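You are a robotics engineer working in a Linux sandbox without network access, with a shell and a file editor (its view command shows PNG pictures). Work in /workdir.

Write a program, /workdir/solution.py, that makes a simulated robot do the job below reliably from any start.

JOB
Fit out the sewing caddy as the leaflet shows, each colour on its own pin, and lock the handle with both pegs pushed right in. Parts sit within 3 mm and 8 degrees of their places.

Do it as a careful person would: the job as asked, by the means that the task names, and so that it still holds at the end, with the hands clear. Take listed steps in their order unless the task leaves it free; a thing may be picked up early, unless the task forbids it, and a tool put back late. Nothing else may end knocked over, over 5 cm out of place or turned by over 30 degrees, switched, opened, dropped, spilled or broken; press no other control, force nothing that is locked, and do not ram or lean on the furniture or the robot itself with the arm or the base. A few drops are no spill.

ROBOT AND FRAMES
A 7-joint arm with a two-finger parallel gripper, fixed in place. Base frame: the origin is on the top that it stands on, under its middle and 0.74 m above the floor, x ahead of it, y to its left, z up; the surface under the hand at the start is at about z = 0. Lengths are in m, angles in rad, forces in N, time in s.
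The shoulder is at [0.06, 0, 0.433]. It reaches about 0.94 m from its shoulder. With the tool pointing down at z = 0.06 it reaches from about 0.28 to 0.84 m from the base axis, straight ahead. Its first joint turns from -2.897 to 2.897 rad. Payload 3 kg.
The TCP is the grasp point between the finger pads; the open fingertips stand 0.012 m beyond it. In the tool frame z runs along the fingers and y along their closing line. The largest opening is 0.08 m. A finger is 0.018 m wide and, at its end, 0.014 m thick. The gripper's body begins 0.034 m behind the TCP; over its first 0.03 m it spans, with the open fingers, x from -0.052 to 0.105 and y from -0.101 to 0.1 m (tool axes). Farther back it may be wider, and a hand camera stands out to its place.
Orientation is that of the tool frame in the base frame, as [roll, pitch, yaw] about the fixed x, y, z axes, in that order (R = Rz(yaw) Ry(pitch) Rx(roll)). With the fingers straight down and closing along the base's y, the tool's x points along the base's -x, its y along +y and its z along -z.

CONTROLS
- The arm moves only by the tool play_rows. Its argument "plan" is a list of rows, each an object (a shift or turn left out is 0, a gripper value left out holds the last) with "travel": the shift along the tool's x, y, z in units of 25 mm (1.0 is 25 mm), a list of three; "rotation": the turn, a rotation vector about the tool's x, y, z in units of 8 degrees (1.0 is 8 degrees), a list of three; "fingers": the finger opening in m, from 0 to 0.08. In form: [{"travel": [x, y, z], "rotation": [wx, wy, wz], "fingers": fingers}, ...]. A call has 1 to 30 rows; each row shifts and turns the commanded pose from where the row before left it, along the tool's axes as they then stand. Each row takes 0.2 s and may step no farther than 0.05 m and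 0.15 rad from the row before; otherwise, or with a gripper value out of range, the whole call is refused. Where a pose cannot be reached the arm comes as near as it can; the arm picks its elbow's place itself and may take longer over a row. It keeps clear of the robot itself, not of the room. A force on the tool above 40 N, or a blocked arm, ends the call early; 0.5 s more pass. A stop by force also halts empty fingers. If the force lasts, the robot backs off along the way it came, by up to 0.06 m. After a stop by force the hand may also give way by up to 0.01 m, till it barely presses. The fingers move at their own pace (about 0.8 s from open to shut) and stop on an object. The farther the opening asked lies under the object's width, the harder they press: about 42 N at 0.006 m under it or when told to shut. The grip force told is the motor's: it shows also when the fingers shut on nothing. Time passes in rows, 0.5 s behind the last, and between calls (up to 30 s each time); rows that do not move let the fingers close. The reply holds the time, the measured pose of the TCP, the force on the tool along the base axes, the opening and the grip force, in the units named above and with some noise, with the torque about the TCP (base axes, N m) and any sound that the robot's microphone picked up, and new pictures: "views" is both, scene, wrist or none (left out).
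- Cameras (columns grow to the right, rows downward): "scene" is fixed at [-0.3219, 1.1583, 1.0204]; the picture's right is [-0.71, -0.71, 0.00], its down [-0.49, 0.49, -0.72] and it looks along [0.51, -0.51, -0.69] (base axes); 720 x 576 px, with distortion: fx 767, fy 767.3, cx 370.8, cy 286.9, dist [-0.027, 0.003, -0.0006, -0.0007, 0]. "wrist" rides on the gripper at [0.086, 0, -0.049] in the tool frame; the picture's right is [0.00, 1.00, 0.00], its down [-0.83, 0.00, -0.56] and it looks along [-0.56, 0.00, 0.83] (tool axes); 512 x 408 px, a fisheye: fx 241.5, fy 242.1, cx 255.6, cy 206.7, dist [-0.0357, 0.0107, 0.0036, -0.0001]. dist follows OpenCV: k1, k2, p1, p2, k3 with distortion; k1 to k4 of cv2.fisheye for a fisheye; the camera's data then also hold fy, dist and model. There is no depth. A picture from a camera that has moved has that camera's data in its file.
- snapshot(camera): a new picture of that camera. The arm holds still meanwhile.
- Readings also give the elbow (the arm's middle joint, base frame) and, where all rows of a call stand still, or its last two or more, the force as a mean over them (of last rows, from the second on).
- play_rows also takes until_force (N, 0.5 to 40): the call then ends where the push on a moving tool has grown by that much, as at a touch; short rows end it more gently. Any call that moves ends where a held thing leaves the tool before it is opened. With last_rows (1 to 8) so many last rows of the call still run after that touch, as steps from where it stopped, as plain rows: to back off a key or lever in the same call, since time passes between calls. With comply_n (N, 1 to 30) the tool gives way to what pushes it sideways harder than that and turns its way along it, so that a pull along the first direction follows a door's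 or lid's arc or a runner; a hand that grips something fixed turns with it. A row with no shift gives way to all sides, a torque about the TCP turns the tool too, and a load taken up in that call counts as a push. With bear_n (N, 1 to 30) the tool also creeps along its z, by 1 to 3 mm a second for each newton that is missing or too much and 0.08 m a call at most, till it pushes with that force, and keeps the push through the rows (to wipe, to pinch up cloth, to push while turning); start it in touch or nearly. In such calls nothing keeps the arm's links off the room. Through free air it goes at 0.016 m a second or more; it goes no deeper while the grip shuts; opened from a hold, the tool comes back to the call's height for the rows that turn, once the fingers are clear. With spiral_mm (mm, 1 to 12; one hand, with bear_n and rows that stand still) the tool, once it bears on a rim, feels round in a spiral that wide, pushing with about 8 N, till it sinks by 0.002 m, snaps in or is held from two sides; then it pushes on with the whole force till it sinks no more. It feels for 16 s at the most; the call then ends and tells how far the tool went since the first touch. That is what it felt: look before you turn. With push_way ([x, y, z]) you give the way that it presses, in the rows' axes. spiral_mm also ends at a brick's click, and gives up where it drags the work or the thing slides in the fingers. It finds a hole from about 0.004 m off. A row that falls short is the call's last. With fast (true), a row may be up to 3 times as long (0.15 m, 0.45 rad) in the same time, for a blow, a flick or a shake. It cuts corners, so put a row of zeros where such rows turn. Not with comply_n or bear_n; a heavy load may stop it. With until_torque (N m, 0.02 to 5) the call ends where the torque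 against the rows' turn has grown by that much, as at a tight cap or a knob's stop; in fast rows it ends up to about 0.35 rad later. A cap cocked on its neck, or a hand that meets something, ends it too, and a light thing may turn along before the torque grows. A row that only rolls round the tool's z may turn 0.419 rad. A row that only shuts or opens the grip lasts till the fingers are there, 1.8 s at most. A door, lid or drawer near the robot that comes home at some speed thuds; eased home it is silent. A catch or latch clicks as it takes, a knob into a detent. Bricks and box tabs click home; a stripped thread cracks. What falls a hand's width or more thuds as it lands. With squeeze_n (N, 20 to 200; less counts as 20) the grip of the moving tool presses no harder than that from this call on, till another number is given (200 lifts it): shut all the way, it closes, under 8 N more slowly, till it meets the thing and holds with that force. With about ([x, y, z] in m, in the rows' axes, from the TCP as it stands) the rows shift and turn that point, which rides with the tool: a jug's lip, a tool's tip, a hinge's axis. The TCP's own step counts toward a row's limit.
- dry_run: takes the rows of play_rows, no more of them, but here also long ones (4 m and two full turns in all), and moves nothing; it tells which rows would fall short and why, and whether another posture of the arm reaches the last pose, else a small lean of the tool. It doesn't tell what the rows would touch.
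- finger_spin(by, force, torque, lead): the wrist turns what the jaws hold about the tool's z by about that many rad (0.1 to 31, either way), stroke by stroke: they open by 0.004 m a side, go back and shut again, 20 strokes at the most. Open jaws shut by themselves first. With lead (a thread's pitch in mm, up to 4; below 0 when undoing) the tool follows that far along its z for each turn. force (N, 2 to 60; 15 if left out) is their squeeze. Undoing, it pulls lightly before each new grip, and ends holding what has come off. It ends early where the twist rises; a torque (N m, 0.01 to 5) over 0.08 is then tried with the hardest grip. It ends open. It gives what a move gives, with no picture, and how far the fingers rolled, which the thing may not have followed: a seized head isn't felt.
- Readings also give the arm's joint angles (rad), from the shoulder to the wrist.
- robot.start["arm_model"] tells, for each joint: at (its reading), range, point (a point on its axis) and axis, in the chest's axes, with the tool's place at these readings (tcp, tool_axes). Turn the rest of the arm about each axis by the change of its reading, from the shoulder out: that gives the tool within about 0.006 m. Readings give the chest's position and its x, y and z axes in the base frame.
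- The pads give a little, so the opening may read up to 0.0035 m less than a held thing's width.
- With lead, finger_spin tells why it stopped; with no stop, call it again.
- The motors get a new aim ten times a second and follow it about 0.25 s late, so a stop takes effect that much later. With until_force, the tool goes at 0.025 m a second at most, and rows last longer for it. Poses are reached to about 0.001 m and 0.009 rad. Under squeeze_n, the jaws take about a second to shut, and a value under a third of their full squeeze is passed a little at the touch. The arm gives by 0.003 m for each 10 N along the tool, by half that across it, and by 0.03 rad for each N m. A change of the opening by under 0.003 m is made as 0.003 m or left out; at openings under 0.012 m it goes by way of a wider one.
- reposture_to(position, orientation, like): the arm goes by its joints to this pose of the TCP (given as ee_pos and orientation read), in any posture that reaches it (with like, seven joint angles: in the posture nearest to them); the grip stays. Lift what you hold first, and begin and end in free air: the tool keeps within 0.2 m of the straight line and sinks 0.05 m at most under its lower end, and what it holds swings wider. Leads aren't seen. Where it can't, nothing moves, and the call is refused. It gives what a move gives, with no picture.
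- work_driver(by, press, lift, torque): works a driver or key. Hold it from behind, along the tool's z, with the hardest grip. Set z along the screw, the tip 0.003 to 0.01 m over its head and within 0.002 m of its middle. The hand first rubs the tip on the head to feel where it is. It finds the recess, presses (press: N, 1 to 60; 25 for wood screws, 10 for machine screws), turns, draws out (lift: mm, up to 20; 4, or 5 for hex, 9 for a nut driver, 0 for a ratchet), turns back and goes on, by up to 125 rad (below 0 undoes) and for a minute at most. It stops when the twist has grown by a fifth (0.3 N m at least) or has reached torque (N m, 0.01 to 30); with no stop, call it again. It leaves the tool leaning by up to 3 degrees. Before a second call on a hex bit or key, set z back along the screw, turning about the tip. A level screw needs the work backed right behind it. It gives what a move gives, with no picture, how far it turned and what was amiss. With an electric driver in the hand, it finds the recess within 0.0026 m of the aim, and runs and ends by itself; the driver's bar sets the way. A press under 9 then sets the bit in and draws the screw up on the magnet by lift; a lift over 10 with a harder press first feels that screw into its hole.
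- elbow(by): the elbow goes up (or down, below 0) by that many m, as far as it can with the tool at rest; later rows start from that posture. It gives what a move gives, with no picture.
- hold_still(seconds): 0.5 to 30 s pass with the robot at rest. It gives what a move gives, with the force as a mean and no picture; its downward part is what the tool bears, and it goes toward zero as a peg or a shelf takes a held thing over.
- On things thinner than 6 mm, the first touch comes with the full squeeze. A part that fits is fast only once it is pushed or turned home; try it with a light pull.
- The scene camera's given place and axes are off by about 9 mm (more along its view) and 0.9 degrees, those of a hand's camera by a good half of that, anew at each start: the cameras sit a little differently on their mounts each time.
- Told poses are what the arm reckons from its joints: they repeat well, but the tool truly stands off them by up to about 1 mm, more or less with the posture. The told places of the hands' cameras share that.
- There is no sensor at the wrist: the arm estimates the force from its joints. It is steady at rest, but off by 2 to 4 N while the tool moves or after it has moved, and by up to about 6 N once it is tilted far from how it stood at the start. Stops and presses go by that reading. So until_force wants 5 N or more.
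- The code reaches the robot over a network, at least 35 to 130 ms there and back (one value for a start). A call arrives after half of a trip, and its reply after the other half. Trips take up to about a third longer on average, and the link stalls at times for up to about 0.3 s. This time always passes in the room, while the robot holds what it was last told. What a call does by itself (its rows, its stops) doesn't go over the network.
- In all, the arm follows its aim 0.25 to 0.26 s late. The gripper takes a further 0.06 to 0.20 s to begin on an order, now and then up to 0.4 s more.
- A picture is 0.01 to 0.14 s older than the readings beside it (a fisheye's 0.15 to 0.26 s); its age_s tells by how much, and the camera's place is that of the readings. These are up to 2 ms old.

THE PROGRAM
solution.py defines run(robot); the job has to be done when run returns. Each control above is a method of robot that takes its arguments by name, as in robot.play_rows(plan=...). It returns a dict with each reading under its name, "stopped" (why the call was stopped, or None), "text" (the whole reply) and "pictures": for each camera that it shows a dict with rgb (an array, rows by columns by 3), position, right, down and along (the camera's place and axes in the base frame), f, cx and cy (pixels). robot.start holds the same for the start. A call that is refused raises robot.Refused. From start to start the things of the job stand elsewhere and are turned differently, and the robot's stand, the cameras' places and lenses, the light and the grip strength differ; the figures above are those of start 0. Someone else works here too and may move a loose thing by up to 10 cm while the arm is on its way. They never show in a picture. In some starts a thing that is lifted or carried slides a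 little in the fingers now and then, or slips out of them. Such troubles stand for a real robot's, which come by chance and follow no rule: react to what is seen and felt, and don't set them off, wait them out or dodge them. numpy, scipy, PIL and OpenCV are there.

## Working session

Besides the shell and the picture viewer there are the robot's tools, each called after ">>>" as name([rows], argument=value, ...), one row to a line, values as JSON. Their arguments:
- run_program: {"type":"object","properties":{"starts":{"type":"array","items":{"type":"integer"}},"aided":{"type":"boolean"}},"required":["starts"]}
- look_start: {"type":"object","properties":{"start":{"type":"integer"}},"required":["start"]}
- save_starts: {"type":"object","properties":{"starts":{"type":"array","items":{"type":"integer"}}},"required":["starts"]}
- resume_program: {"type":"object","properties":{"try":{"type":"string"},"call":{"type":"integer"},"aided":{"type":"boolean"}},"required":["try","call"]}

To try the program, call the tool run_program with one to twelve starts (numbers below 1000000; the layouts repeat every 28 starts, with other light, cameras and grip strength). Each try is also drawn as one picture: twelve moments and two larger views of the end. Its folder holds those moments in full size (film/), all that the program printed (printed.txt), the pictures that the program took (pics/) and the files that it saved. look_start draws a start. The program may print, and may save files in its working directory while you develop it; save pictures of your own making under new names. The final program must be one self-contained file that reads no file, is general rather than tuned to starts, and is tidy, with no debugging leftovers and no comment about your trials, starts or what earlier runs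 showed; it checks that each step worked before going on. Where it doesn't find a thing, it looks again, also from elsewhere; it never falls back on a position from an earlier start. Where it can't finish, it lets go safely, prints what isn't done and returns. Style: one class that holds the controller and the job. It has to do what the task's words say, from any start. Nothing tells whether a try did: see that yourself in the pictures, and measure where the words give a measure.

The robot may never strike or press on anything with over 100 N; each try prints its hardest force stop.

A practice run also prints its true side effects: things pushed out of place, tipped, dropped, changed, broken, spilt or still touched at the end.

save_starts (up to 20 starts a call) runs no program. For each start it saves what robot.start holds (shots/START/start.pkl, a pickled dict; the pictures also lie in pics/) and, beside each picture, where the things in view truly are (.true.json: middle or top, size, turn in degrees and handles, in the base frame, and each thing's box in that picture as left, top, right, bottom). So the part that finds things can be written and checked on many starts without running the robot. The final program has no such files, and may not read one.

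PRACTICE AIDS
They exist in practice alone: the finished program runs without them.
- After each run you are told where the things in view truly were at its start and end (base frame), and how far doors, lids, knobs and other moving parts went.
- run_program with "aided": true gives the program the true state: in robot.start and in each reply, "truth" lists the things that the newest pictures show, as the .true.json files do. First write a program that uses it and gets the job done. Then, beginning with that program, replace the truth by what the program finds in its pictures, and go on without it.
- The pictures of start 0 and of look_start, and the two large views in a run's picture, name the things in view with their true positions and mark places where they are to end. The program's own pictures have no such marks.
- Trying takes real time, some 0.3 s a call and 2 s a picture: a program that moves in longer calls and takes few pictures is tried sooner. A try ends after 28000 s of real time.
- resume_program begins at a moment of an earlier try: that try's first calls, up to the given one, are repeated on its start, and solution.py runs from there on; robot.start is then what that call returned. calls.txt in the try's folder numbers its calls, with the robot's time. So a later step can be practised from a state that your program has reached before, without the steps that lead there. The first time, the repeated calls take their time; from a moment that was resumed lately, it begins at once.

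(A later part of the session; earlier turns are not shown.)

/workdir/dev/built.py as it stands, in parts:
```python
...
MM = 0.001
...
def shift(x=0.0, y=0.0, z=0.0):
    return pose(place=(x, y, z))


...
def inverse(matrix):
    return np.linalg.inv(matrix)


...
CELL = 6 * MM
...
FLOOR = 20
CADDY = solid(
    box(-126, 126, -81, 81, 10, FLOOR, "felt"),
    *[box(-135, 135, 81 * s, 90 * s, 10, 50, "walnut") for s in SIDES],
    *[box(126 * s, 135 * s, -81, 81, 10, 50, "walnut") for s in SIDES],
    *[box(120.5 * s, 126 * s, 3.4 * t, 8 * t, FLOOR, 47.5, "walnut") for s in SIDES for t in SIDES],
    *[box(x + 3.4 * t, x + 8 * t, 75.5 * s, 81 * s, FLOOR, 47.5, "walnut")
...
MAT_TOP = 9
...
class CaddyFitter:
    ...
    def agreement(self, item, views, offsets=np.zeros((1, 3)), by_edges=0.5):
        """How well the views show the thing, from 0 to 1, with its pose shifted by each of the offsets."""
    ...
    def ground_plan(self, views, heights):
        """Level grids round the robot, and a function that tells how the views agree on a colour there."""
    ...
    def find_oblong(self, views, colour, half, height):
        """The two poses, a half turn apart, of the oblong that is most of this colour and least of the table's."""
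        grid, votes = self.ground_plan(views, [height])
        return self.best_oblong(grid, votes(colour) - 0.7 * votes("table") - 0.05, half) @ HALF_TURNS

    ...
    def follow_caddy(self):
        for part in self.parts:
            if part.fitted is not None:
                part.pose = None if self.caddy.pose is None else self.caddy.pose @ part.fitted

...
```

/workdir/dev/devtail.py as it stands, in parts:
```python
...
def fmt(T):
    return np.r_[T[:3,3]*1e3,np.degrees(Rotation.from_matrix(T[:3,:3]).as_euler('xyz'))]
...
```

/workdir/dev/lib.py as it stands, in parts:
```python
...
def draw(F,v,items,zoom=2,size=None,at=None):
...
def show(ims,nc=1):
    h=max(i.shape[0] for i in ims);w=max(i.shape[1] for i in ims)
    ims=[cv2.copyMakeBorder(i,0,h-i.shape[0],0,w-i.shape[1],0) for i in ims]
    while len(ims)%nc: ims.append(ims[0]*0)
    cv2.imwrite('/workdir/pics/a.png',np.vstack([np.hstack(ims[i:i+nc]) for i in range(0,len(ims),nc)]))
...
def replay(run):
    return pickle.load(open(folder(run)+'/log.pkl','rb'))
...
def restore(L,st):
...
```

>>> run_program(starts=[208,216,203,222], aided=true)

```text
start 208: the program ran to its end; ended at 1353 s after 539 calls; force stops 0; side effects: none; picture: runs/028_start208/film.png
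truly, at the start (base frame, m): sewing caddy middle [0.25, 0.555, 0.042], turned -166.0 degrees; long divider middle [0.433, 0.5, 0.027], turned -90.0 degrees; cross divider middle [0.373, 0.775, 0.027], turned 0.0 degrees; cross divider middle [0.373, 0.715, 0.027], turned 0.0 degrees; red cotton reel middle [0.341, 0.219, 0.035], turned 88.0 degrees; orange cotton reel middle [0.21, 0.314, 0.035], turned -81.0 degrees; yellow cotton reel middle [0.418, 0.242, 0.035], turned 18.0 degrees; green cotton reel middle [0.366, 0.337, 0.035], turned -121.0 degrees; blue cotton reel middle [0.288, 0.225, 0.035], turned -90.0 degrees; purple cotton reel middle [0.297, 0.298, 0.035], turned 70.0 degrees; wound bobbin middle [0.293, 0.16, 0.015], turned -90.0 degrees; pincushion middle [0.213, 0.185, 0.038], turned -90.0 degrees; needle case middle [0.401, 0.195, 0.046], turned -6.0 degrees; steel thimble middle [0.336, 0.099, 0.012], turned -170.0 degrees; carrying handle middle [0.328, 0.838, 0.072], turned 0.0 degrees; locking peg middle [0.214, 0.721, 0.026], turned 90.0 degrees
truly, at the end (base frame, m): sewing caddy middle [0.25, 0.554, 0.042], turned -166.0 degrees; long divider middle [0.251, 0.554, 0.047], turned 14.0 degrees; cross divider middle [0.292, 0.564, 0.047], turned 104.0 degrees; cross divider middle [0.21, 0.544, 0.047], turned 104.0 degrees; red cotton reel middle [0.359, 0.538, 0.055], turned 88.0 degrees; orange cotton reel middle [0.324, 0.528, 0.055], turned -155.0 degrees; yellow cotton reel middle [0.28, 0.518, 0.055], turned 166.0 degrees; green cotton reel middle [0.242, 0.508, 0.055], turned -137.0 degrees; blue cotton reel middle [0.199, 0.497, 0.055], turned 59.0 degrees; purple cotton reel middle [0.162, 0.488, 0.055], turned 84.0 degrees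; wound bobbin middle [0.16, 0.575, 0.067], turned -13.0 degrees; pincushion middle [0.32, 0.615, 0.058], turned -166.0 degrees; needle case middle [0.258, 0.6, 0.066], turned 53.0 degrees; steel thimble middle [0.22, 0.589, 0.067], turned -22.0 degrees; carrying handle middle [0.453, 0.499, 0.072], turned -90.0 degrees; locking peg middle [0.214, 0.721, 0.026], turned 89.0 degrees
Trying again: there is no clear way for the arm.
Giving up: no attempt is left.
Not fitted: bobbin, handle, peg, peg.

start 216: the program ran to its end; ended at 1942 s after 686 calls; force stops 1, the hardest at 56 N; side effects: none; picture: runs/028_start216/film.png
truly, at the start (base frame, m): sewing caddy middle [0.5, -0.228, 0.042], turned 180.0 degrees; long divider middle [0.5, -0.383, 0.027], turned 180.0 degrees; cross divider middle [0.775, -0.323, 0.027], turned -90.0 degrees; cross divider middle [0.715, -0.323, 0.027], turned -90.0 degrees; red cotton reel middle [0.157, -0.324, 0.035], turned -24.0 degrees; orange cotton reel middle [0.39, -0.007, 0.026], turned -22.0 degrees; yellow cotton reel middle [0.225, -0.388, 0.035], turned 180.0 degrees; green cotton reel middle [0.355, -0.074, 0.026], turned -161.0 degrees; blue cotton reel middle [0.185, -0.221, 0.035], turned 75.0 degrees; purple cotton reel middle [0.264, -0.225, 0.035], turned 135.0 degrees; wound bobbin middle [0.148, -0.271, 0.015], turned 66.0 degrees; pincushion middle [0.185, -0.163, 0.038], turned 180.0 degrees; needle case middle [0.16, -0.378, 0.046], turned 180.0 degrees; steel thimble middle [0.071, -0.224, 0.01], turned 74.0 degrees; carrying handle middle [0.838, -0.278, 0.072], turned -90.0 degrees; locking peg middle [0.775, -0.064, 0.009], turned 179.0 degrees
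truly, at the end (base frame, m): sewing caddy middle [0.5, -0.268, 0.042], turned 179.0 degrees; long divider middle [0.5, -0.268, 0.047], turned 179.0 degrees; cross divider middle [0.542, -0.268, 0.047], turned 90.0 degrees; cross divider middle [0.459, -0.267, 0.047], turned -91.0 degrees; red cotton reel middle [0.602, -0.311, 0.055], turned -113.0 degrees; orange cotton reel middle [0.564, -0.311, 0.055], turned -21.0 degrees; yellow cotton reel middle [0.519, -0.311, 0.055], turned -180.0 degrees; green cotton reel middle [0.481, -0.311, 0.055], turned -147.0 degrees; blue cotton reel middle [0.436, -0.31, 0.055], turned 135.0 degrees; purple cotton reel middle [0.398, -0.309, 0.055], turned 13.0 degrees; wound bobbin middle [0.418, -0.226, 0.065], turned 156.0 degrees; pincushion middle [0.583, -0.226, 0.058], turned -75.0 degrees; needle case middle [0.519, -0.226, 0.066], turned 15.0 degrees; steel thimble middle [0.48, -0.225, 0.067], turned -33.0 degrees; carrying handle middle [0.501, -0.269, 0.088], turned -1.0 degrees; locking peg middle [0.775, -0.064, 0.009], turned 179.0 degrees
Trying again: the blue reel is not where it had been.
Trying again: the caddy is not to be seen.
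Trying again: the arm was held up.
Trying again: there is no way to grasp the peg.
Trying again: there is no way to grasp the peg.
Trying again: there is no way to grasp the peg.
Trying again: there is no way to grasp the peg.
Trying again: there is no way to grasp the peg.
Trying again: there is no way to grasp the peg.
Trying again: there is no way to grasp the peg.
Giving up: no attempt is left.
Not fitted: peg, peg.

start 203: the program ran to its end; ended at 1819 s after 731 calls; force stops 0; side effects: none; picture: runs/028_start203/film.png
truly, at the start (base frame, m): sewing caddy middle [0.278, 0.35, 0.042], turned -90.0 degrees; long divider middle [0.433, 0.35, 0.027], turned -90.0 degrees; cross divider middle [0.373, 0.625, 0.027], turned 0.0 degrees; cross divider middle [0.373, 0.565, 0.027], turned 0.0 degrees; red cotton reel middle [0.394, 0.074, 0.035], turned -1.0 degrees; orange cotton reel middle [0.261, 0.157, 0.035], turned 83.0 degrees; yellow cotton reel middle [0.438, 0.075, 0.035], turned -90.0 degrees; green cotton reel middle [0.363, 0.14, 0.035], turned -90.0 degrees; blue cotton reel middle [0.288, 0.075, 0.035], turned -90.0 degrees; purple cotton reel middle [0.438, 0.14, 0.035], turned -90.0 degrees; wound bobbin middle [0.348, 0.068, 0.015], turned 115.0 degrees; pincushion middle [0.307, -0.024, 0.034], turned -50.0 degrees; needle case middle [0.428, 0.01, 0.046], turned -90.0 degrees; steel thimble middle [0.395, -0.033, 0.01], turned -9.0 degrees; carrying handle middle [0.328, 0.688, 0.072], turned 0.0 degrees; locking peg middle [0.12, 0.579, 0.009], turned 121.0 degrees
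truly, at the end (base frame, m): sewing caddy middle [0.278, 0.35, 0.042], turned -90.0 degrees; long divider middle [0.277, 0.35, 0.047], turned -90.0 degrees; cross divider middle [0.278, 0.392, 0.047], turned 0.0 degrees; cross divider middle [0.278, 0.308, 0.047], turned 0.0 degrees; red cotton reel middle [0.321, 0.453, 0.055], turned 87.0 degrees; orange cotton reel middle [0.321, 0.415, 0.055], turned 127.0 degrees; yellow cotton reel middle [0.32, 0.369, 0.055], turned -79.0 degrees; green cotton reel middle [0.321, 0.332, 0.055], turned -31.0 degrees; blue cotton reel middle [0.321, 0.286, 0.055], turned -13.0 degrees; purple cotton reel middle [0.321, 0.248, 0.055], turned -16.0 degrees; wound bobbin middle [0.348, 0.068, 0.015], turned 115.0 degrees; pincushion middle [0.237, 0.434, 0.058], turned -20.0 degrees; needle case middle [0.428, 0.01, 0.046], turned -90.0 degrees; steel thimble middle [0.33, -0.224, 0.01], turned 120.0 degrees; carrying handle middle [0.451, 0.368, 0.072], turned -90.0 degrees; locking peg middle [0.12, 0.579, 0.009], turned 121.0 degrees
Trying again: the long divider slipped out of the fingers.
Trying again: the long divider did not come between the fingers.
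Trying again: the yellow reel slipped out of the fingers.
Trying again: the thimble is not where it had been.
Trying again: the thimble slipped out of the fingers.
Trying again: the thimble is not to be seen.
Trying again: the thimble is not to be seen.
Trying again: the thimble is not to be seen.
Trying again: the thimble is not to be seen.
Trying again: the thimble is not to be seen.
Trying again: the thimble is not to be seen.
Trying again: the thimble is not to be seen.
Giving up: no attempt is left.
Not fitted: thimble, needle case, bobbin, handle, peg, peg.

start 222: the program ran to its end; ended at 1683 s after 649 calls; force stops 0; side effects: none; picture: runs/028_start222/film.png
truly, at the start (base frame, m): sewing caddy middle [0.5, -0.228, 0.042], turned 180.0 degrees; long divider middle [0.5, -0.383, 0.027], turned 180.0 degrees; cross divider middle [0.775, -0.323, 0.027], turned -90.0 degrees; cross divider middle [0.715, -0.323, 0.027], turned -90.0 degrees; red cotton reel middle [0.205, -0.302, 0.035], turned 138.0 degrees; orange cotton reel middle [0.35, -0.093, 0.026], turned -6.0 degrees; yellow cotton reel middle [0.225, -0.388, 0.035], turned 180.0 degrees; green cotton reel middle [0.313, -0.239, 0.035], turned -165.0 degrees; blue cotton reel middle [0.226, -0.218, 0.035], turned -11.0 degrees; purple cotton reel middle [0.276, -0.385, 0.035], turned 108.0 degrees; wound bobbin middle [0.16, -0.243, 0.015], turned 180.0 degrees; pincushion middle [0.185, -0.163, 0.038], turned 180.0 degrees; needle case middle [0.093, -0.393, 0.011], turned 88.0 degrees; steel thimble middle [0.121, -0.294, 0.01], turned -87.0 degrees; carrying handle middle [0.838, -0.278, 0.072], turned -90.0 degrees; locking peg middle [0.719, -0.128,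 0.018], turned 24.0 degrees
truly, at the end (base frame, m): sewing caddy middle [0.501, -0.228, 0.042], turned 180.0 degrees; long divider middle [0.501, -0.228, 0.047], turned 180.0 degrees; cross divider middle [0.543, -0.228, 0.047], turned 90.0 degrees; cross divider middle [0.459, -0.229, 0.047], turned -90.0 degrees; red cotton reel middle [0.602, -0.271, 0.055], turned -27.0 degrees; orange cotton reel middle [0.565, -0.271, 0.055], turned 38.0 degrees; yellow cotton reel middle [0.52, -0.272, 0.055], turned 30.0 degrees; green cotton reel middle [0.482, -0.271, 0.055], turned -91.0 degrees; blue cotton reel middle [0.437, -0.271, 0.055], turned 169.0 degrees; purple cotton reel middle [0.399, -0.271, 0.055], turned -162.0 degrees; wound bobbin middle [0.418, -0.187, 0.065], turned 136.0 degrees; pincushion middle [0.584, -0.187, 0.058], turned -75.0 degrees; needle case middle [0.519, -0.187, 0.066], turned -12.0 degrees; steel thimble middle [0.481, -0.186, 0.067], turned -11.0 degrees; carrying handle middle [0.5, -0.228, 0.088], turned 0.0 degrees; locking peg middle [0.648, -0.228, 0.045], turned 0.0 degrees
Trying again: there is no clear way for the arm.
Trying again: the arm cannot take up that posture.
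The caddy is fitted out and its handle locked.
```

```bash
cd /workdir/runs; cat /tmp/f0.txt /tmp/f1.txt | cut -c1-420; grep -n "== bobbin" 028_start208/trace.txt | head -2; sed -n '/== bobbin/,$p' 028_start208/trace.txt | head -60 | cut -c1-170
```

```text
0 fitted 16 calls 490 looks 106 t 878 cpu 199 | handle 1+2.6(t40)+1.8+e7; DOWN [-60  35] t0; peg 1+3.3(t6)+2.5+e0 |  | The caddy is fitted out and its handle locked.
2 fitted 16 calls 488 looks 106 t 880 cpu 472 | handle 0+0.4(t0)+0.0+e7; DOWN [-20  35] t0; peg 2+8.1(t15)+1.7+e0 |  | The caddy is fitted out and its handle locked.
4 fitted 16 calls 546 looks 118 t 979 cpu 356 | handle 1+2.6(t40)+1.8+e7; DOWN [-20  35] t0; peg 5+2.7(t5)+0.1+e7; DOWN [290 -28] t90; peg 3+0.1(t5)+0.6+e7; DOWN [290 -28] t90 |  | The caddy is fitted out and its handle locked.
6 fitted 16 calls 526 looks 116 t 944 cpu 336 | handle 0+1.0(t10)+0.1+e7; DOWN [ 0 35] t0; needle case 1+4.2(t45)+2.3+e0; peg 3+1.9(t7)+0.1+e7; DOWN [183 -75] t90 |  | The caddy is fitted out and its handle locked.
8 fitted 16 calls 507 looks 110 t 902 cpu 275 | handle 0+1.0(t10)+0.1+e7; DOWN [-20  35] t0 |  | The caddy is fitted out and its handle locked.
10 fitted 16 calls 573 looks 126 t 1021 cpu 510 | handle 0+1.0(t10)+0.1+e7; DOWN [ 0 35] t0; needle case 1+0.9(t21)+5.8+e0; peg 3+3.1(t15)+0.1+e7; DOWN [290 -28] t90; peg 3+0.2(t2)+0.6+e7; DOWN [290 -28] t90 |  | The caddy is fitted out and its handle locked.
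12 fitted 16 calls 607 looks 132 t 1090 cpu 549 | handle 1+2.6(t40)+1.8+e7; DOWN [ 0 35] t0; thimble 1+2.7(t45)+7.4+e14; DOWN [ 160 -136] t106; thimble 1+1.1(t20)+2.9+e18; DOWN [ 176 -127] t22; peg 2+7.6(t13)+0.4+e7; DOWN [180 -85] t90; [45.  0.] inf/inf; [ 0. 45.] 0.5/7.8; [-45.   0.] 4.1/inf; [ -0. -45.] 0.1/inf |  | The caddy is fitted out and its handle locked.
14 fitted 16 calls 560 looks 122 t 997 cpu 451 | handle 0+0.7(t10)+0.1+e7; DOWN [-60  35] t0; green reel 1+4.5(t48)+1.8+e7; DOWN [-320  -65] t0; peg 3+4.2(t16)+0.1+e7; DOWN [290 -28] t90 |  | The caddy is fitted out and its handle locked.
16 fitted 16 calls 560 looks 122 t 1007 cpu 443 | handle 1+2.6(t40)+1.8+e7; DOWN [-60  35] t0; green reel 1+3.8(t49)+1.8+e7; DOWN [-300 -145] t0; peg 0+4.4(t2)+2.5+e0; peg 3+2.0(t3)+0.1+e7; DOWN [290 -28] t90 |  | The caddy is fitted out and its handle locked.
18 fitted 16 calls 519 looks 112 t 926 cpu 291 | handle 0+1.0(t10)+0.1+e7; DOWN [ 0 35] t0; peg 3+2.7(t2)+0.6+e7; DOWN [163 -95] t90 |  | The caddy is fitted out and its handle locked.
20 fitted 16 calls 553 looks 120 t 993 cpu 318 | handle 0+0.6(t20)+0.5+e7; DOWN [ 0 35] t0; thimble 1+6.5(t40)+0.9+e10; DOWN [-282 -161] t22; [45.  0.] inf/inf; [ 0. 45.] 0.4/14.0; [-45.   0.] inf/inf; [ -0. -45.] 0.1/inf; peg 2+7.7(t5)+1.7+e0 |  | The caddy is fitted out and its handle locked.
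22 fitted 16 calls 514 looks 112 t 931 cpu 203 | handle 0+0.6(t20)+0.4+e7; DOWN [ 0 15] t0; peg 2+11.6(t7)+1.7+e0; peg 3+0.0(t0)+0.6+e7; DOWN [290 -28] t90 |  | The caddy is fitted out and its handle locked.
24 fitted 16 calls 593 looks 128 t 1055 cpu 245 | handle 1+2.6(t40)+1.8+e7; DOWN [-20  35] t0; blue reel 1+4.9(t51)+1.8+e7; DOWN [-160 -145] t0; peg 2+1.3(t18)+1.3+e7; DOWN [283 -55] t90; peg 2+1.0(t18)+1.3+e7; DOWN [283 -55] t90 | {'peg take:load/peg': -4.9} | The caddy is fitted out and its handle locked.
26 fitted 16 calls 531 looks 116 t 959 cpu 262 | handle 0+0.6(t20)+0.4+e7; DOWN [ 0 15] t0; thimble 1+2.2(t22)+3.0+e10; DOWN [256 -45] t22 |  | The caddy is fitted out and its handle locked.
1 fitted 16 calls 491 looks 106 t 878 cpu 473 | handle 0+1.0(t10)+0.1+e7; DOWN [-20  35] t0; peg 2+4.2(t12)+2.1+e0; peg 0+6.3(t13)+1.1+e0 |  | The caddy is fitted out and its handle locked.
3 fitted 16 calls 515 looks 112 t 926 cpu 293 | handle 1+2.6(t40)+1.8+e7; DOWN [-60  35] t0; peg 3+0.9(t2)+0.6+e7; DOWN [290 -28] t90 |  | The caddy is fitted out and its handle locked.
5 fitted 16 calls 489 looks 106 t 878 cpu 260 | handle 0+1.0(t10)+0.1+e7; DOWN [-20  35] t0 |  | The caddy is fitted out and its handle locked.
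7 fitted 16 calls 577 looks 123 t 1051 cpu 515 | tour 9; DOWN [-20  35] t0; thimble 1+1.9(t26)+3.5+e8; DOWN [-300 -183] t12; [45.  0.] inf/inf; [ 0. 45.] 0.8/inf; [-45.   0.] 4.4/17.3; [ -0. -45.] 0.1/inf; peg 3+6.5(t30)+0.4+e7; DOWN [290 -28] t90 |  | The caddy is fitted out and its handle locked.
9 fitted 16 calls 488 looks 106 t 880 cpu 365 | handle 1+2.6(t40)+1.8+e7; DOWN [-60  35] t0 |  | The caddy is fitted out and its handle locked.
11 fitted 16 calls 521 looks 112 t 934 cpu 436 | handle 1+2.6(t40)+1.8+e7; DOWN [-60  35] t0; thimble 1+3.2(t27)+1.6+e12; DOWN [-264 -147] t22; peg 2+5.2(t10)+3.2+e0 |  | The caddy is fitted out and its handle locked.
13 fitted 16 calls 487 looks 106 t 878 cpu 349 | handle 1+2.5(t40)+1.8+e7; DOWN [-60  35] t0 |  | The caddy is fitted out and its handle locked.
15 fitted 16 calls 499 looks 110 t 889 cpu 283 | handle 0+1.1(t10)+0.1+e7; DOWN [-20  35] t0; bobbin 0+10.2(t20)+3.1+e0 | {'bobbin insert:tips/caddy': -0.5} | The caddy is fitted out and its handle locked.
17 fitted 16 calls 530 looks 116 t 947 cpu 352 | handle 0+1.0(t10)+0.1+e7; DOWN [-20  35] t0; peg 3+8.4(t18)+3.3+e7; DOWN [263 -35] t90 | {'peg down:tips/mat': -0.5} | The caddy is fitted out and its handle locked.
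19 fitted 16 calls 518 looks 112 t 934 cpu 312 | handle 1+2.6(t40)+1.8+e7; DOWN [-60  35] t0; thimble 1+4.9(t45)+1.5+e8; DOWN [278  34] t12 |  | The caddy is fitted out and its handle locked.
21 fitted 16 calls 489 looks 106 t 882 cpu 223 | handle 1+1.8(t40)+1.8+e7; DOWN [ 0 35] t0; peg 2+7.2(t6)+1.7+e0 |  | The caddy is fitted out and its handle locked.
23 fitted 16 calls 549 looks 118 t 982 cpu 268 | handle 0+1.0(t10)+0.1+e7; DOWN [-20  35] t0; thimble 1+3.7(t48)+6.0+e17; DOWN [-300 -156] t106; thimble 1+2.3(t30)+1.6+e18; DOWN [-304  -67] t22 |  | The caddy is fitted out and its handle locked.
25 fitted 16 calls 527 looks 116 t 944 cpu 167 | handle 0+1.1(t10)+0.1+e7; DOWN [-20  35] t0; peg 2+2.2(t10)+0.4+e7; DOWN [210 -68] t90 |  | The caddy is fitted out and its handle locked.
27 fitted 16 calls 498 looks 110 t 899 cpu 175 | handle 0+1.0(t10)+0.1+e7; DOWN [ 0 35] t0; needle case 1+4.2(t45)+2.3+e0; peg 2+6.7(t11)+1.7+e0 |  | The caddy is fitted out and its handle locked.
243:== bobbin #411 t1037 s149
258:== bobbin #433 t1095 s159
== bobbin #411 t1037 s149
  plan bobbin cpu 5 cost 2.5 hold [  0.   0.  16. 180.   0.   0.] pick cost 1.9 tilt 0 errand 0.0
  take bobbin #411 t1037 s150
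    track bobbin  0.50 err[-0.1 -0.8 -0.7] tilt 180/0 s151
    width 19.8 force 31.9
  insert bobbin #420 t1064 s152
    track caddy  0.48 err[-0.1 -0.3 -0.1] tilt 0/0 dyaw -0.1 s153
    track bobbin held 0.34 err[-0.  -0.4 -0.5] tilt 2/0 s154
    track caddy  0.49 err[-0.1 -0.1 -0.1] tilt 0/0 dyaw -0.1 s155
    track bobbin held 0.35 err[-1.  -0.5 -0.5] tilt 1/2 s156
      #428 play_rows stopped in row 11: the force on the tool changed by as much as was ask  F [-0.8, 0.1, 2.7]
    release #430 t1089 off [ 4.6 -0.6  0.5] F [-3.1, 1.6, 9.4]
    track caddy  0.48 err[-0.1 -0.3 -0.1] tilt 0/0 dyaw -0.1 s157
    seat bobbin 0.59 [0.1 4.7 1.9] err[-0.7 -0.5 -0.4] tilt 2/2 s158
  -> False cpu 10
== bobbin #433 t1095 s159
  press bobbin #433 t1095 s160
    track caddy  0.51 err[-0.  -0.5 -0.2] tilt 0/0 dyaw -0.2 s161
    seat bobbin 0.56 [0.2 2.9 1.8] err[-0.7 -0.7 -0.3] tilt 2/4 s162
  -> False cpu 8
== bobbin #443 t1119 s163
  press bobbin #443 t1119 s164
    track caddy  0.52 err[ 0.  -0.5 -0.2] tilt 0/0 dyaw -0.2 s165
    seat bobbin 0.56 [0.1 2.6 2.5] err[-0.6 -0.6 -0.4] tilt 3/4 s166
  -> False cpu 7
== bobbin #452 t1141 s167
  plan bobbin cpu 3 cost 0.6 hold [  0.   0.  16. 180.   0.   0.] pick cost 0.0 tilt 3 errand 0.0
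  take bobbin #452 t1141 s168
    track bobbin  0.52 err[-0.5 -0.6 -0.5] tilt 3/4 s169
    width 20.2 force 31.8
  insert bobbin #460 t1159 s170
    track caddy  0.48 err[ 0.  -0.4 -0.2] tilt 0/0 dyaw -0.1 s171
    track bobbin held 0.38 err[ 0.5 -0.5  0.3] tilt 0/1 s172
    track caddy  0.48 err[-0.  -0.5 -0.2] tilt 0/0 dyaw -0.1 s173
    track bobbin held 0.35 err[ 0.3 -0.5  0.6] tilt 0/1 s174
      #468 play_rows stopped in row 14: the force on the tool changed by as much as was ask  F [-0.7, -0.3, -0.2]
    release #470 t1182 off [ 4.2 -0.2  0.5] F [-2.2, -2.6, 7.4]
    track caddy  0.49 err[-0.1 -0.5 -0.2] tilt 0/0 dyaw -0.0 s175
    seat bobbin 0.56 [0.2 4.8 2.4] err[-0.6 -0.7 -0.2] tilt 3/3 s176
  -> False cpu 8
== bobbin #473 t1187 s177
  press bobbin #473 t1187 s178
    track caddy  0.52 err[ 0.  -0.9 -0.3] tilt 0/0 dyaw -0.2 s179
    seat bobbin 0.54 [0.1 2.6 2.7] err[-0.6 -0.9 -0.5] tilt 3/4 s180
  -> False cpu 8
== bobbin #483 t1211 s181
  press bobbin #483 t1211 s182
    track caddy  0.39 err[-0.1 -0.4 -0.1] tilt 0/0 dyaw -0.0 s183
    seat bobbin 0.57 [0.3 2.9 2.6] err[-0.5 -0.7  0.8] tilt 2/4 s184
  -> False cpu 7
== bobbin #492 t1236 s185
  plan bobbin cpu 3 cost 0.6 hold [  0.   0.  16. 180.   0.   0.] pick cost 0.0 tilt 2 errand 0.0
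  take bobbin #492 t1236 s186
    track bobbin  0.50 err[ 0.2 -0.4  0.7] tilt 2/4 s187
    width 20.2 force 32.0
  insert bobbin #500 t1258 s188
    track caddy  0.40 err[ 0.  -0.7 -0.1] tilt 0/0 dyaw -0.0 s189
    track bobbin held 0.44 err[-0.2 -0.6  0.1] tilt 1/1 s190
    track caddy  0.38 err[ 0.  -0.7 -0.2] tilt 0/0 dyaw -0.0 s191
    track bobbin held 0.42 err[-0.1 -0.1  0.5] tilt 0/1 s192
```

```bash
cd /workdir/dev; cat t40.py t60.py; python t40.py 028_208 424 432 | cut -c1-200; grep -A12 "== bobbin" ../runs/028_start222/trace.txt | cut -c1-150 | head -16; grep "release" ../runs/028_start208/trace.txt | cut -c1-90
```

```text
from lib import *
L,S=replay(sys.argv[1]);a,b=int(sys.argv[2]),int(sys.argv[3])
P=lambda r:pose(Rotation.from_euler('xyz',r['orientation']).as_matrix(),r['ee_pos'])
cmd=P(L[0][2])
for n,(name,kw,r) in enumerate(L):
    if 'ee_pos' not in r or n==0:continue
    old=cmd
    if name=='reposture_to':cmd=pose(Rotation.from_euler('xyz',kw['orientation']).as_matrix(),kw['position'])
    else:
        for row in kw['plan']:cmd=cmd@twist(np.r_[np.array(row.get('travel',[0,0,0]))*.025,np.array(row.get('rotation',[0,0,0]))*8*DEG])
    M=P(r);e=np.r_[(M[:3,3]-cmd[:3,3])*1e3,Rotation.from_matrix(M[:3,:3]@cmd[:3,:3].T).as_rotvec()/DEG]
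    if a<=n<=b:print(n,name[:4],len(kw.get('plan',[])),'t%.1f'%r['time'],'step',((cmd[:3,3]-old[:3,3])*1e3).round(1),'meas-cmd',e.round(1),'z %.1f'%(M[2,3]*1e3),'F',r['wrist_force'],r['torque'],'w%.1f'%(r['width']*1e3),'STOP' if r['stopped'] else '')
    if r['stopped']:cmd=cmd.copy();cmd[2,3]=M[2,3]
from lib import *
L,S=replay(sys.argv[1]);F,V,items=restore(L,S[int(sys.argv[2])]);p=items[0];hold=p.pose.copy()
for n in range(int(sys.argv[3]),int(sys.argv[4])):
    r=L[n][2];p.held=False;F.note(r);W=inverse(F.caddy.pose@p.seat)@F.tool@hold
    T=[t for t in truth(r) if NAMES.get(t['name'])==p.name] if r.get('pictures') else []
    print(n,len(L[n][1].get('plan',[])),L[n][1].get('until_force'),fmt(W).round(1),r['wrist_force'],r['torque'],round(r['width']*1e3,1),(r['stopped'] or '')[:20],T and (T[0]['centre'],T[0]['tilt']) or '')
424 play 2 t1073.4 step [0. 0. 0.] meas-cmd [ 0.1  0.  -0.1 -0.1 -0.   0.3] z 103.4 F [-3.2, 1.0, -0.8] [-0.38, -0.36, 0.23] w19.8 
425 play 7 t1075.7 step [-0.5 -0.  -8.6] meas-cmd [ 0.2 -0.   0.5  0.1 -0.2  0.2] z 95.4 F [-0.7, 1.5, 0.0] [-0.23, -0.16, 0.17] w19.8 
426 play 2 t1076.6 step [0. 0. 0.] meas-cmd [ 0.2 -0.   0.5  0.1 -0.1  0.2] z 95.4 F [-0.8, 1.6, 0.1] [-0.24, -0.17, 0.16] w19.8 
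427 play 3 t1078.0 step [-0. -0. -1.] meas-cmd [ 0.6  0.1  0.5 -0.1  0.2  0.1] z 94.4 F [-2.1, -0.6, -0.3] [-0.13, -0.32, -0.02] w19.8 
428 play 16 t1080.9 step [ -0.  -0. -20.] meas-cmd [-2.3  2.4 11.   0.1  0.4  0.1] z 84.9 F [-0.8, 0.1, 2.7] [-0.12, -0.21, 0.04] w19.8 STOP
429 play 26 t1086.6 step [-0.  -0.  -2.5] meas-cmd [-2.6  2.1  0.3  0.1  0.4  0.3] z 82.7 F [-1.6, 0.6, 3.2] [-0.08, -0.28, 0.09] w19.8 
430 play 10 t1089.2 step [ -0.   -0.  -11.1] meas-cmd [-3.3  3.1  3.   0.3  0.4  0.3] z 74.3 F [-3.1, 1.6, 9.4] [-0.34, -0.24, 0.15] w19.8 
431 play 1 t1090.5 step [0. 0. 0.] meas-cmd [-3.2  2.9  3.   0.1  0.4  0.2] z 74.3 F [-2.2, 3.3, 0.5] [-0.65, -0.1, 0.15] w25.8 
432 play 13 t1093.7 step [-1.7  0.5 40. ] meas-cmd [-2.3  1.9 -1.7  0.1  0.4  0.2] z 109.6 F [-2.1, -1.5, 0.3] [-0.04, -0.22, -0.17] w25.8 
== bobbin #416 t1106 s153
  search bobbin #416 t1106 s154
    found s155 cpu 3
      bobbin 0.53 err[-0.2 -0.2  0.2] tilt 180/0
  plan bobbin cpu 5 cost 3.7 hold [ -1.   0.  16. 180. -10.   0.] pick cost 2.7 tilt 10 errand 0.0
  take bobbin #430 t1136 s156
    track bobbin  0.59 err[-0.1 -0.3  0.2] tilt 180/0 s157
    width 19.8 force 35.8
  insert bobbin #438 t1161 s158
    track caddy  0.52 err[ 0.2 -0.8  0.1] tilt 0/0 dyaw -0.0 s159
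    track bobbin held 0.50 err[-0.  -0.8 -0.4] tilt 1/0 s160
    track caddy  0.50 err[ 0.2 -0.7  0.2] tilt 0/0 dyaw -0.0 s161
    track bobbin held 0.47 err[-0.3 -0.7 -0.3] tilt 0/1 s162
    release #52 t137 off [0.1 0.7 0.2] F [-2.5, -0.6, 2.4]
    release #77 t201 off [0.5 0.6 0.2] F [-1.4, -0.6, -0.7]
    release #97 t257 off [208.7 -17.3  76.4] F [-3.8, -1.3, 1.0]
    release #129 t337 off [0.9 0.3 0.1] F [-2.2, 2.4, 4.4]
    release #152 t390 off [0.6 0.7 0.2] F [-2.4, -2.5, 4.7]
    release #172 t437 off [0.9 0.4 0.2] F [-2.2, -1.4, 4.1]
    release #192 t485 off [0.4 0.  0.4] F [-2.7, -0.5, 3.4]
    release #212 t530 off [0.6 0.2 0.1] F [-3.1, -0.9, 2.6]
    release #232 t573 off [0.5 0.3 0.2] F [-0.7, 1.4, 1.3]
    release #252 t618 off [0.6 0.7 0.3] F [-2.2, -0.9, 0.8]
    release #272 t661 off [0.9 1.2 0.3] F [-3.4, -1.3, 4.7]
    release #307 t751 off [259.  -46.5 106.1] F [-2.0, 0.3, 1.3]
    release #339 t867 off [289.4 -44.   21.7] F [-2.3, 0.0, 1.7]
    release #375 t956 off [ 2.9 -0.2  0.6] F [-2.7, 1.9, 7.3]
    release #408 t1031 off [0.2 1.2 0.3] F [-0.9, -1.1, 3.6]
    release #430 t1089 off [ 4.6 -0.6  0.5] F [-3.1, 1.6, 9.4]
    release #470 t1182 off [ 4.2 -0.2  0.5] F [-2.2, -2.6, 7.4]
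    release #514 t1290 off [3.6 1.4 0.4] F [-6.7, 2.4, 8.4]
```

```bash
cd /workdir/dev; cat ov.py | head -20; python ov.py 028_208 "[156,158,162,166]" 4 4 420; python t40.py 028_208 434 442 | cut -c1-200
```

```text
"""ov.py RUN_START "state indices" zoom ncol [size]: overlays of logged fits (size: crop round the item)"""
from lib import *
L,S=replay(sys.argv[1]);ims=[];zoom=float(sys.argv[3])
for k in eval(sys.argv[2]):
    F,V,items=restore(L,S[k])
    for v in V:
        it=items[-1]
        if len(sys.argv)>5:im=draw(F,v,items,zoom,int(sys.argv[5]),apply(F.placed(it,v) if it.pose is not None else it.last,it.shape.middle))
        else:im=draw(F,v,items,zoom)
        ims.append(label(im,'s%d #%d'%(k,v.lens.get('call',0))))
show(ims,int(sys.argv[4]))
434 play 1 t1101.7 step [0. 0. 0.] meas-cmd [-2.2  1.7 -0.5  0.1  0.4  0.2] z 110.8 F [-1.4, 0.2, -0.5] [-0.2, -0.11, -0.16] w7.7 
435 play 1 t1104.0 step [-2.2  1.7  8.7] meas-cmd [-2.7  2.3 -1.3  0.4  0.2 -0. ] z 118.7 F [-2.3, -0.4, -1.0] [-0.21, -0.28, 0.03] w7.7 
436 repo 0 t1106.2 step [ 4.5 -2.2 -0. ] meas-cmd [-0.4 -0.1 -0.1 -0.1  0.   0.1] z 119.9 F [-0.4, 0.0, -0.3] [-0.14, -0.01, 0.03] w7.7 
437 play 3 t1107.3 step [  0.   -0.  -21.4] meas-cmd [ 0.2 -0.1 -0.3 -0.1  0.  -0. ] z 98.3 F [-0.5, -1.1, 0.8] [-0.1, -0.16, 0.07] w7.7 
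438 play 5 t1108.9 step [-0. -0. -8.] meas-cmd [ 0.2  0.2  0.4 -0.1  0.  -0. ] z 91.0 F [-0.6, -0.2, -0.2] [-0.25, -0.2, 0.22] w7.7 
439 play 17 t1112.8 step [ -0.   -0.  -14.7] meas-cmd [-2.   2.3  4.9  0.3  0.1  0.1] z 80.8 F [-5.3, -0.3, 9.1] [0.09, -0.11, 0.23] w7.8 
440 play 10 t1115.4 step [ 0.   0.  22.7] meas-cmd [ 0.  -0.1 -0.5 -0.1  0.  -0. ] z 98.1 F [-1.0, -0.6, -0.7] [0.03, -0.06, -0.09] w7.7 
441 play 1 t1116.7 step [0. 0. 0.] meas-cmd [ 0.  -0.1 -0.7 -0.1  0.  -0. ] z 97.9 F [-1.0, -0.6, -0.8] [0.03, -0.06, -0.1] w60.0 
442 play 4 t1118.0 step [ 0.   0.1 30. ] meas-cmd [-0.   0.1 -0.9 -0.1  0.  -0. ] z 127.7 F [-1.7, -2.3, 0.6] [0.07, -0.12, -0.1] w60.0 
```

View /workdir/pics/a.png

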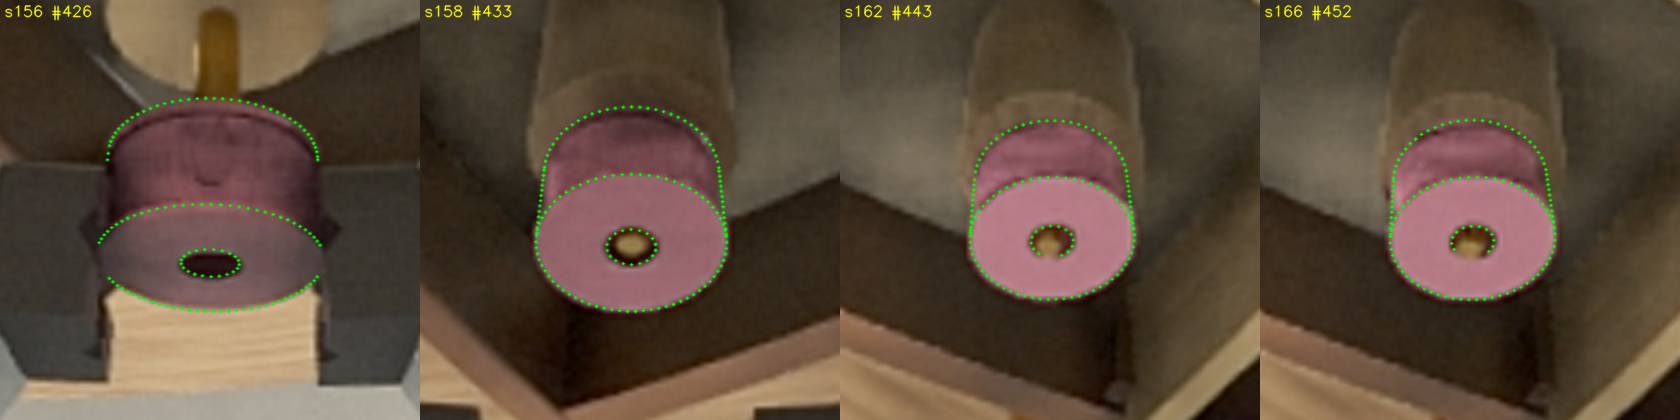

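```bash
cd /workdir/runs; for r in 027_start2? 028_start216 028_start222; do echo $r $(awk '/== bobbin/{f=1} /== inspect/{f=0} f' $r/trace.txt | grep -E "release|stopped|seat" | sed 's/play_rows stopped//; s/: the force.*ask//; s/err.*tilt/tilt/' | tr -s ' ' | head -5 | tr '\n' ';'); done; cd ../dev; python t60.py 028_208 156 426 433;  python t60.py 028_208 174 466 472; sed -n '/== thimble/,/== needle/p' ../runs/028_start208/trace.txt | tail -12 | cut -c1-150
```

```text
027_start21
027_start22 #409 in row 9e F [-1.9, 0.0, 0.1]; #411 in row 8e F [-0.9, 0.4, -0.6]; release #411 t948 off [0.1 0.5 0.3] F [-0.9, 0.4, -0.6]; seat bobbin 0.54 [0.3 0.3 0.6] tilt 0/0 s163;
027_start24
027_start25 #504 in row 14 F [2.6, 0.4, -0.7]; release #506 t1136 off [0.9 0.3 0.1] F [1.8, -2.0, 8.5]; seat bobbin 0.58 [0.3 0.3 0.7] tilt 1/0 s192;
027_start26
027_start27
028_start216 release #468 t1187 off [0.5 0.2 0. ] F [1.0, 0.5, 9.3]; seat bobbin 0.55 [ 0.3 -0.2 0.9] tilt 1/0 s169;
028_start222 #446 in row 10 F [-0.5, -1.6, 1.4]; #448 in row 9e F [-0.3, -0.4, 3.2]; release #448 t1185 off [0.8 0. 0.2] F [-0.3, -0.4, 3.2]; seat bobbin 0.52 [0.4 0.3 0.5] tilt 1/1 s164;
426 2 None [ -0.1  -0.   20.5   0.1   0.6 150.1] [-0.8, 1.6, 0.1] [-0.24, -0.17, 0.16] 19.8  ([0.161, 0.576, 0.086], 2)
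427 3 None [ -0.5   0.1  19.5  -0.2   0.2 150.1] [-2.1, -0.6, -0.3] [-0.13, -0.32, -0.02] 19.8  
428 16 8 [  1.7  -2.9  10.    0.    0.4 150.1] [-0.8, 0.1, 2.7] [-0.12, -0.21, 0.04] 19.8 stopped in row 11: t 
429 26 None [  2.1  -2.7   7.8   0.    0.4 150.3] [-1.6, 0.6, 3.2] [-0.08, -0.28, 0.09] 19.8  
430 10 12 [  2.5  -3.9  -0.6   0.1   0.5 150.3] [-3.1, 1.6, 9.4] [-0.34, -0.24, 0.15] 19.8  
431 1 None [  2.5  -3.6  -0.6  -0.    0.4 150.2] [-2.2, 3.3, 0.5] [-0.65, -0.1, 0.15] 25.8  
432 13 None [  3.6  -3.4  34.7   0.    0.4 150.2] [-2.1, -1.5, 0.3] [-0.04, -0.22, -0.17] 25.8  
466 2 None [ -0.6  -0.3  20.6   0.2  -0.  164.9] [-0.2, -0.6, -0.7] [-0.13, -0.05, 0.18] 20.2  ([0.16, 0.576, 0.085], 1)
467 3 None [  0.4  -0.2  19.1   0.2  -0.  164.9] [-2.5, -1.2, 0.6] [0.0, -0.27, 0.04] 20.2  
468 16 8 [  1.8  -2.7   6.1   0.4   0.1 165.2] [-0.7, -0.3, -0.2] [-0.21, -0.39, 0.03] 20.2 stopped in row 14: t 
469 26 None [  2.4  -3.3   4.6   0.5   0.3 165.2] [-1.4, -2.0, 1.4] [0.15, -0.08, -0.06] 20.2  
470 7 12 [  1.8  -3.8  -0.2   0.5   0.3 165.2] [-2.2, -2.6, 7.4] [-0.14, -0.08, 0.13] 20.2  
471 1 None [  2.   -3.3  -0.4   0.4   0.3 165.2] [-1.5, -1.7, -1.3] [-0.19, 0.02, 0.01] 26.2  
    track thimble  0.44 err[-0.1  0.4 -0.9] tilt 0/0 s129
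    width 19.0 force 32.2
  insert thimble #365 t932 s130
    track caddy  0.51 err[ 0.1 -0.3 -0.3] tilt 0/0 dyaw -0.1 s131
    track thimble held 0.47 err[ 2.1 -0.4  1.2] tilt 2/0 s132
    track caddy  0.46 err[ 0.1 -0.4 -0.3] tilt 0/0 dyaw -0.0 s133
    track thimble held 0.48 err[ 2.5 -0.2  2.2] tilt 0/2 s134
    release #375 t956 off [ 2.9 -0.2  0.6] F [-2.7, 1.9, 7.3]
    track caddy  0.47 err[-0.1 -0.3 -0.3] tilt 0/0 dyaw -0.1 s135
    seat thimble 0.57 [0.4 1.8 2.6] err[0.9 0.4 1. ] tilt 2/0 s136
  -> True cpu 18
== needle case #378 t962 s137
```

```bash
cd /workdir/runs; grep -B3 -A8 "FAIL there is no clear" 028_start208/trace.txt | cut -c1-150 | head -30; echo; sed -n '/== blue/,/== purple/p' 028_start216/trace.txt | cut -c1-150 | head -14; sed -n '/== peg/,$p' 028_start216/trace.txt | cut -c1-170 | head -50
```

```text
    track thimble  0.39 err[ 0.  -0.  -0.7] tilt 93/92 s121
    width 19.2 force 31.9
  set_down thimble #331 t836 s122
    FAIL there is no clear way for the arm
  recover #334 t848
  set_down thimble #334 t848 s123
    track thimble held 0.58 err[-0.7  0.1 -2. ] tilt 19/21 s124
      #339 play_rows stopped in row 12: the force on the tool changed by as much as was ask  F [-2.3, 0.0, 1.7]
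    release #339 t867 off [289.4 -44.   21.7] F [-2.3, 0.0, 1.7]
== thimble #343 t876 s125
  search thimble #343 t876 s126
    found s127 cpu 3

== blue reel #217 t531 s80
  plan blue reel cpu 4 cost 1.5 hold [  0.   0.  42. 180. -20.   0.] pick cost 1.0 tilt 20 errand 0.0
  take blue reel #217 t531 s81
    track blue reel  0.01 err[-20.6  46.8  -0.3] tilt 180/0 s82
    LOSE blue reel is not where it had been #222 t543 s83
  recover #222 t543
== blue reel #224 t547 s84
  search blue reel #224 t547 s85
    found s86 cpu 5
      blue reel 0.58 err[ 0.8 -1.6 -0.5] tilt 0/0
  plan blue reel cpu 2 cost 1.0 hold [  0.   0.  42. 180.  10.   0.] pick cost 0.8 tilt 10 errand 0.0
  take blue reel #237 t572 s87
    track blue reel  0.66 err[ 0.7 -1.4 -0.4] tilt 0/0 s88
    width 29.0 force 20.4
== peg #507 t1280 s195
  search peg #507 t1280 s196
    found s197 cpu 4
      peg 0.58 err[-460.6  -95.     8.5] tilt 92/175
  plan peg cpu 5 None
  make_way peg #523 t1315 s198
  plan peg cpu 6 None
  shove [ 0. 45.  0.] #523 t1315 [  -1.8 -138.8    9.5   -0.     0.1    0. ] s199
    caddy err[ 0.2 41.4 -0.1] tilt 0/0 dyaw 0.0 s200
    FAIL the caddy is not to be seen
  recover #545 t1399
== peg #545 t1399 s201
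  search peg #545 t1399 s202
      #552 play_rows stopped in row 6: the force on the tool passed its limit at 56 N (the   F [2.6, 1.8, 2.7]
    FAIL the arm was held up
  recover #552 t1421
== peg #554 t1425 s203
  search peg #554 t1425 s204
    found s205 cpu 3
      peg 0.58 err[-460.8  -95.1    8.5] tilt 92/175
  plan peg cpu 5 None
  make_way peg #571 t1462 s206
  plan peg cpu 5 None
    FAIL there is no way to grasp the peg
  recover #571 t1462
== peg #573 t1495 s207
  search peg #573 t1495 s208
    found s209 cpu 3
      peg 0.58 err[-461.1  -95.2    8.6] tilt 93/175
  plan peg cpu 5 None
  make_way peg #590 t1539 s210
  plan peg cpu 5 None
    FAIL there is no way to grasp the peg
  recover #590 t1539
== peg #592 t1573 s211
  search peg #592 t1573 s212
    found s213 cpu 3
      peg 0.59 err[-460.8  -95.1    8.3] tilt 92/175
  plan peg cpu 5 None
  make_way peg #609 t1614 s214
  plan peg cpu 5 None
    FAIL there is no way to grasp the peg
  recover #609 t1614
== peg #611 t1647 s215
  search peg #611 t1647 s216
    found s217 cpu 3
      peg 0.57 err[-460.8  -95.     8.5] tilt 92/175
  plan peg cpu 6 None
  make_way peg #628 t1687 s218
  plan peg cpu 5 None
```

```bash
cd /workdir/dev; cat > t75.py <<'E'
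from lib import *
L,S=replay('028_216');F,V,items=restore(L,S[200]);C=F.caddy.pose;T=C@shift(0,.0405,0)
print(len(V))
F.caddy.pose=None;F.follow_caddy()
grid,votes=F.ground_plan(V,[(MAT_TOP+FLOOR)*MM]);felt=votes('felt');tab=votes('table')
P=F.find_oblong(V,'felt',CADDY.boxes[0,1,:2],(MAT_TOP+FLOOR)*MM);print([fmt(inverse(T)@p) for p in P])
g2,v2=F.ground_plan(V,[.055]);wal=v2('walnut')
F.caddy.pose=T;print('bare',F.agreement(F.caddy,V));F.follow_caddy();print('full',F.agreement(F.caddy,V))
def crop(a):
    i,j=int((T[0,3]+.4)/CELL),int((T[1,3]+1.1)/CELL);return cv2.resize(cv2.cvtColor((np.clip(a[i-50:i+50,j-50:j+50],0,1)*255).astype(np.uint8),cv2.COLOR_GRAY2BGR),None,fx=4,fy=4,interpolation=0)
show([draw(F,v,[F.caddy],1)[:400,56:456] for v in V]+[crop(felt),crop(tab),crop(wal)],4)
E
OMP_NUM_THREADS=1 python t75.py; cat src/12_colour.py
```

```text
4
[array([-106.77, -435.12,   -9.01,    0.  ,    0.07,  179.99]), array([-106.77, -435.12,   -9.01,   -0.  ,   -0.07,   -0.01])]
bare [0.27]
full [0.43]
# ---------------------------------------------------------------- colours

# Logarithms of red to green, blue to green and brightness, less the mat's: the middle, then the spread.
COLOURS = dict(
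    mat=(0, -0.02, -0.2, 0.12, 0.12, 0.9), paper=(0.37, -0.44, 0.7, 0.13, 0.14, 0.7),
    table=(0.84, -1.08, 0.1, 0.18, 0.2, 1), wood=(0.7, -1.06, 0.1, 0.2, 0.28, 1.3),
    felt=(0.48, -0.79, 0.4, 0.11, 0.15, 0.9), walnut=(0.9, -0.86, -0.7, 0.24, 0.28, 1.3),
    brass=(0.87, -1.8, -0.4, 0.35, 0.55, 1.3), black=(0.4, -0.42, -2, 0.4, 0.45, 0.8),
    red=(2.15, -0.3, -1.3, 0.5, 0.3, 0.9), orange=(1.6, -1.7, -0.3, 0.3, 0.42, 1.2),
    yellow=(0.75, -2.3, -0.5, 0.18, 0.42, 1.2), green=(-0.5, -1.4, -1.1, 0.28, 0.3, 1.1),
    blue=(-0.22, 0.85, -1, 0.28, 0.35, 1.1), purple=(1.07, 0.8, -1.3, 0.25, 0.32, 1.1),
    velvet=(2.3, -0.15, -0.25, 0.7, 0.2, 0.55), pink=(1.05, -0.07, 0.5, 0.4, 0.14, 0.8),
    steel=(0.3, -0.38, -0.6, 0.15, 0.18, 1.2), shine=(0.3, -0.38, 0.4, 0.12, 0.15, 0.9),
    hollow=(0.5, -0.7, -1, 0.4, 0.6, 1.3), cream=(0.44, -0.74, 0.9, 0.12, 0.19, 1))


def tones_of(light):
    """Colour ratios and brightness, with the camera's softening of bright lights undone."""
    red, green, blue = np.moveaxis(np.log((light + 0.004) / (1.15 - light)), -1, 0)
    return np.dstack([red - green, blue - green, np.log(light.mean(2) + 0.004)])


def mat_tone(tones):
    """The mat's tone in a picture: the commonest one among the bluest of the muted colours."""
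    tones = tones[(norm(tones[..., :2], axis=2) < 0.8) & (tones[..., 2] > -2.8)]
    blueness = tones[:, 1] - tones[:, 0]
    tone = np.median(tones[blueness >= np.percentile(blueness, 92)], 0)
    for _ in range(3):
        tone = np.median(tones[norm((tones - tone)[:, :2], axis=1) < 0.12], 0)
    return tone


def likeness(tones, colours):
    return np.exp(-0.5 * (((tones - colours[..., :3]) / colours[..., 3:]) ** 2).sum(-1))


def grain_of(light):
    """How clearly an edge runs through each pixel, as the cosine and sine of twice its direction."""
    dx, dy = (cv2.Sobel(np.log(light + 0.02), -1, *order, scale=1 / 8) for order in ((1, 0), (0, 1)))
    xx, yy, xy = (dx * dx).sum(2), (dy * dy).sum(2), (dx * dy).sum(2)
    return cv2.GaussianBlur(np.dstack([yy - xx, -2 * xy]) / (xx + yy + 0.01)[..., None], (0, 0), 1.2)
```

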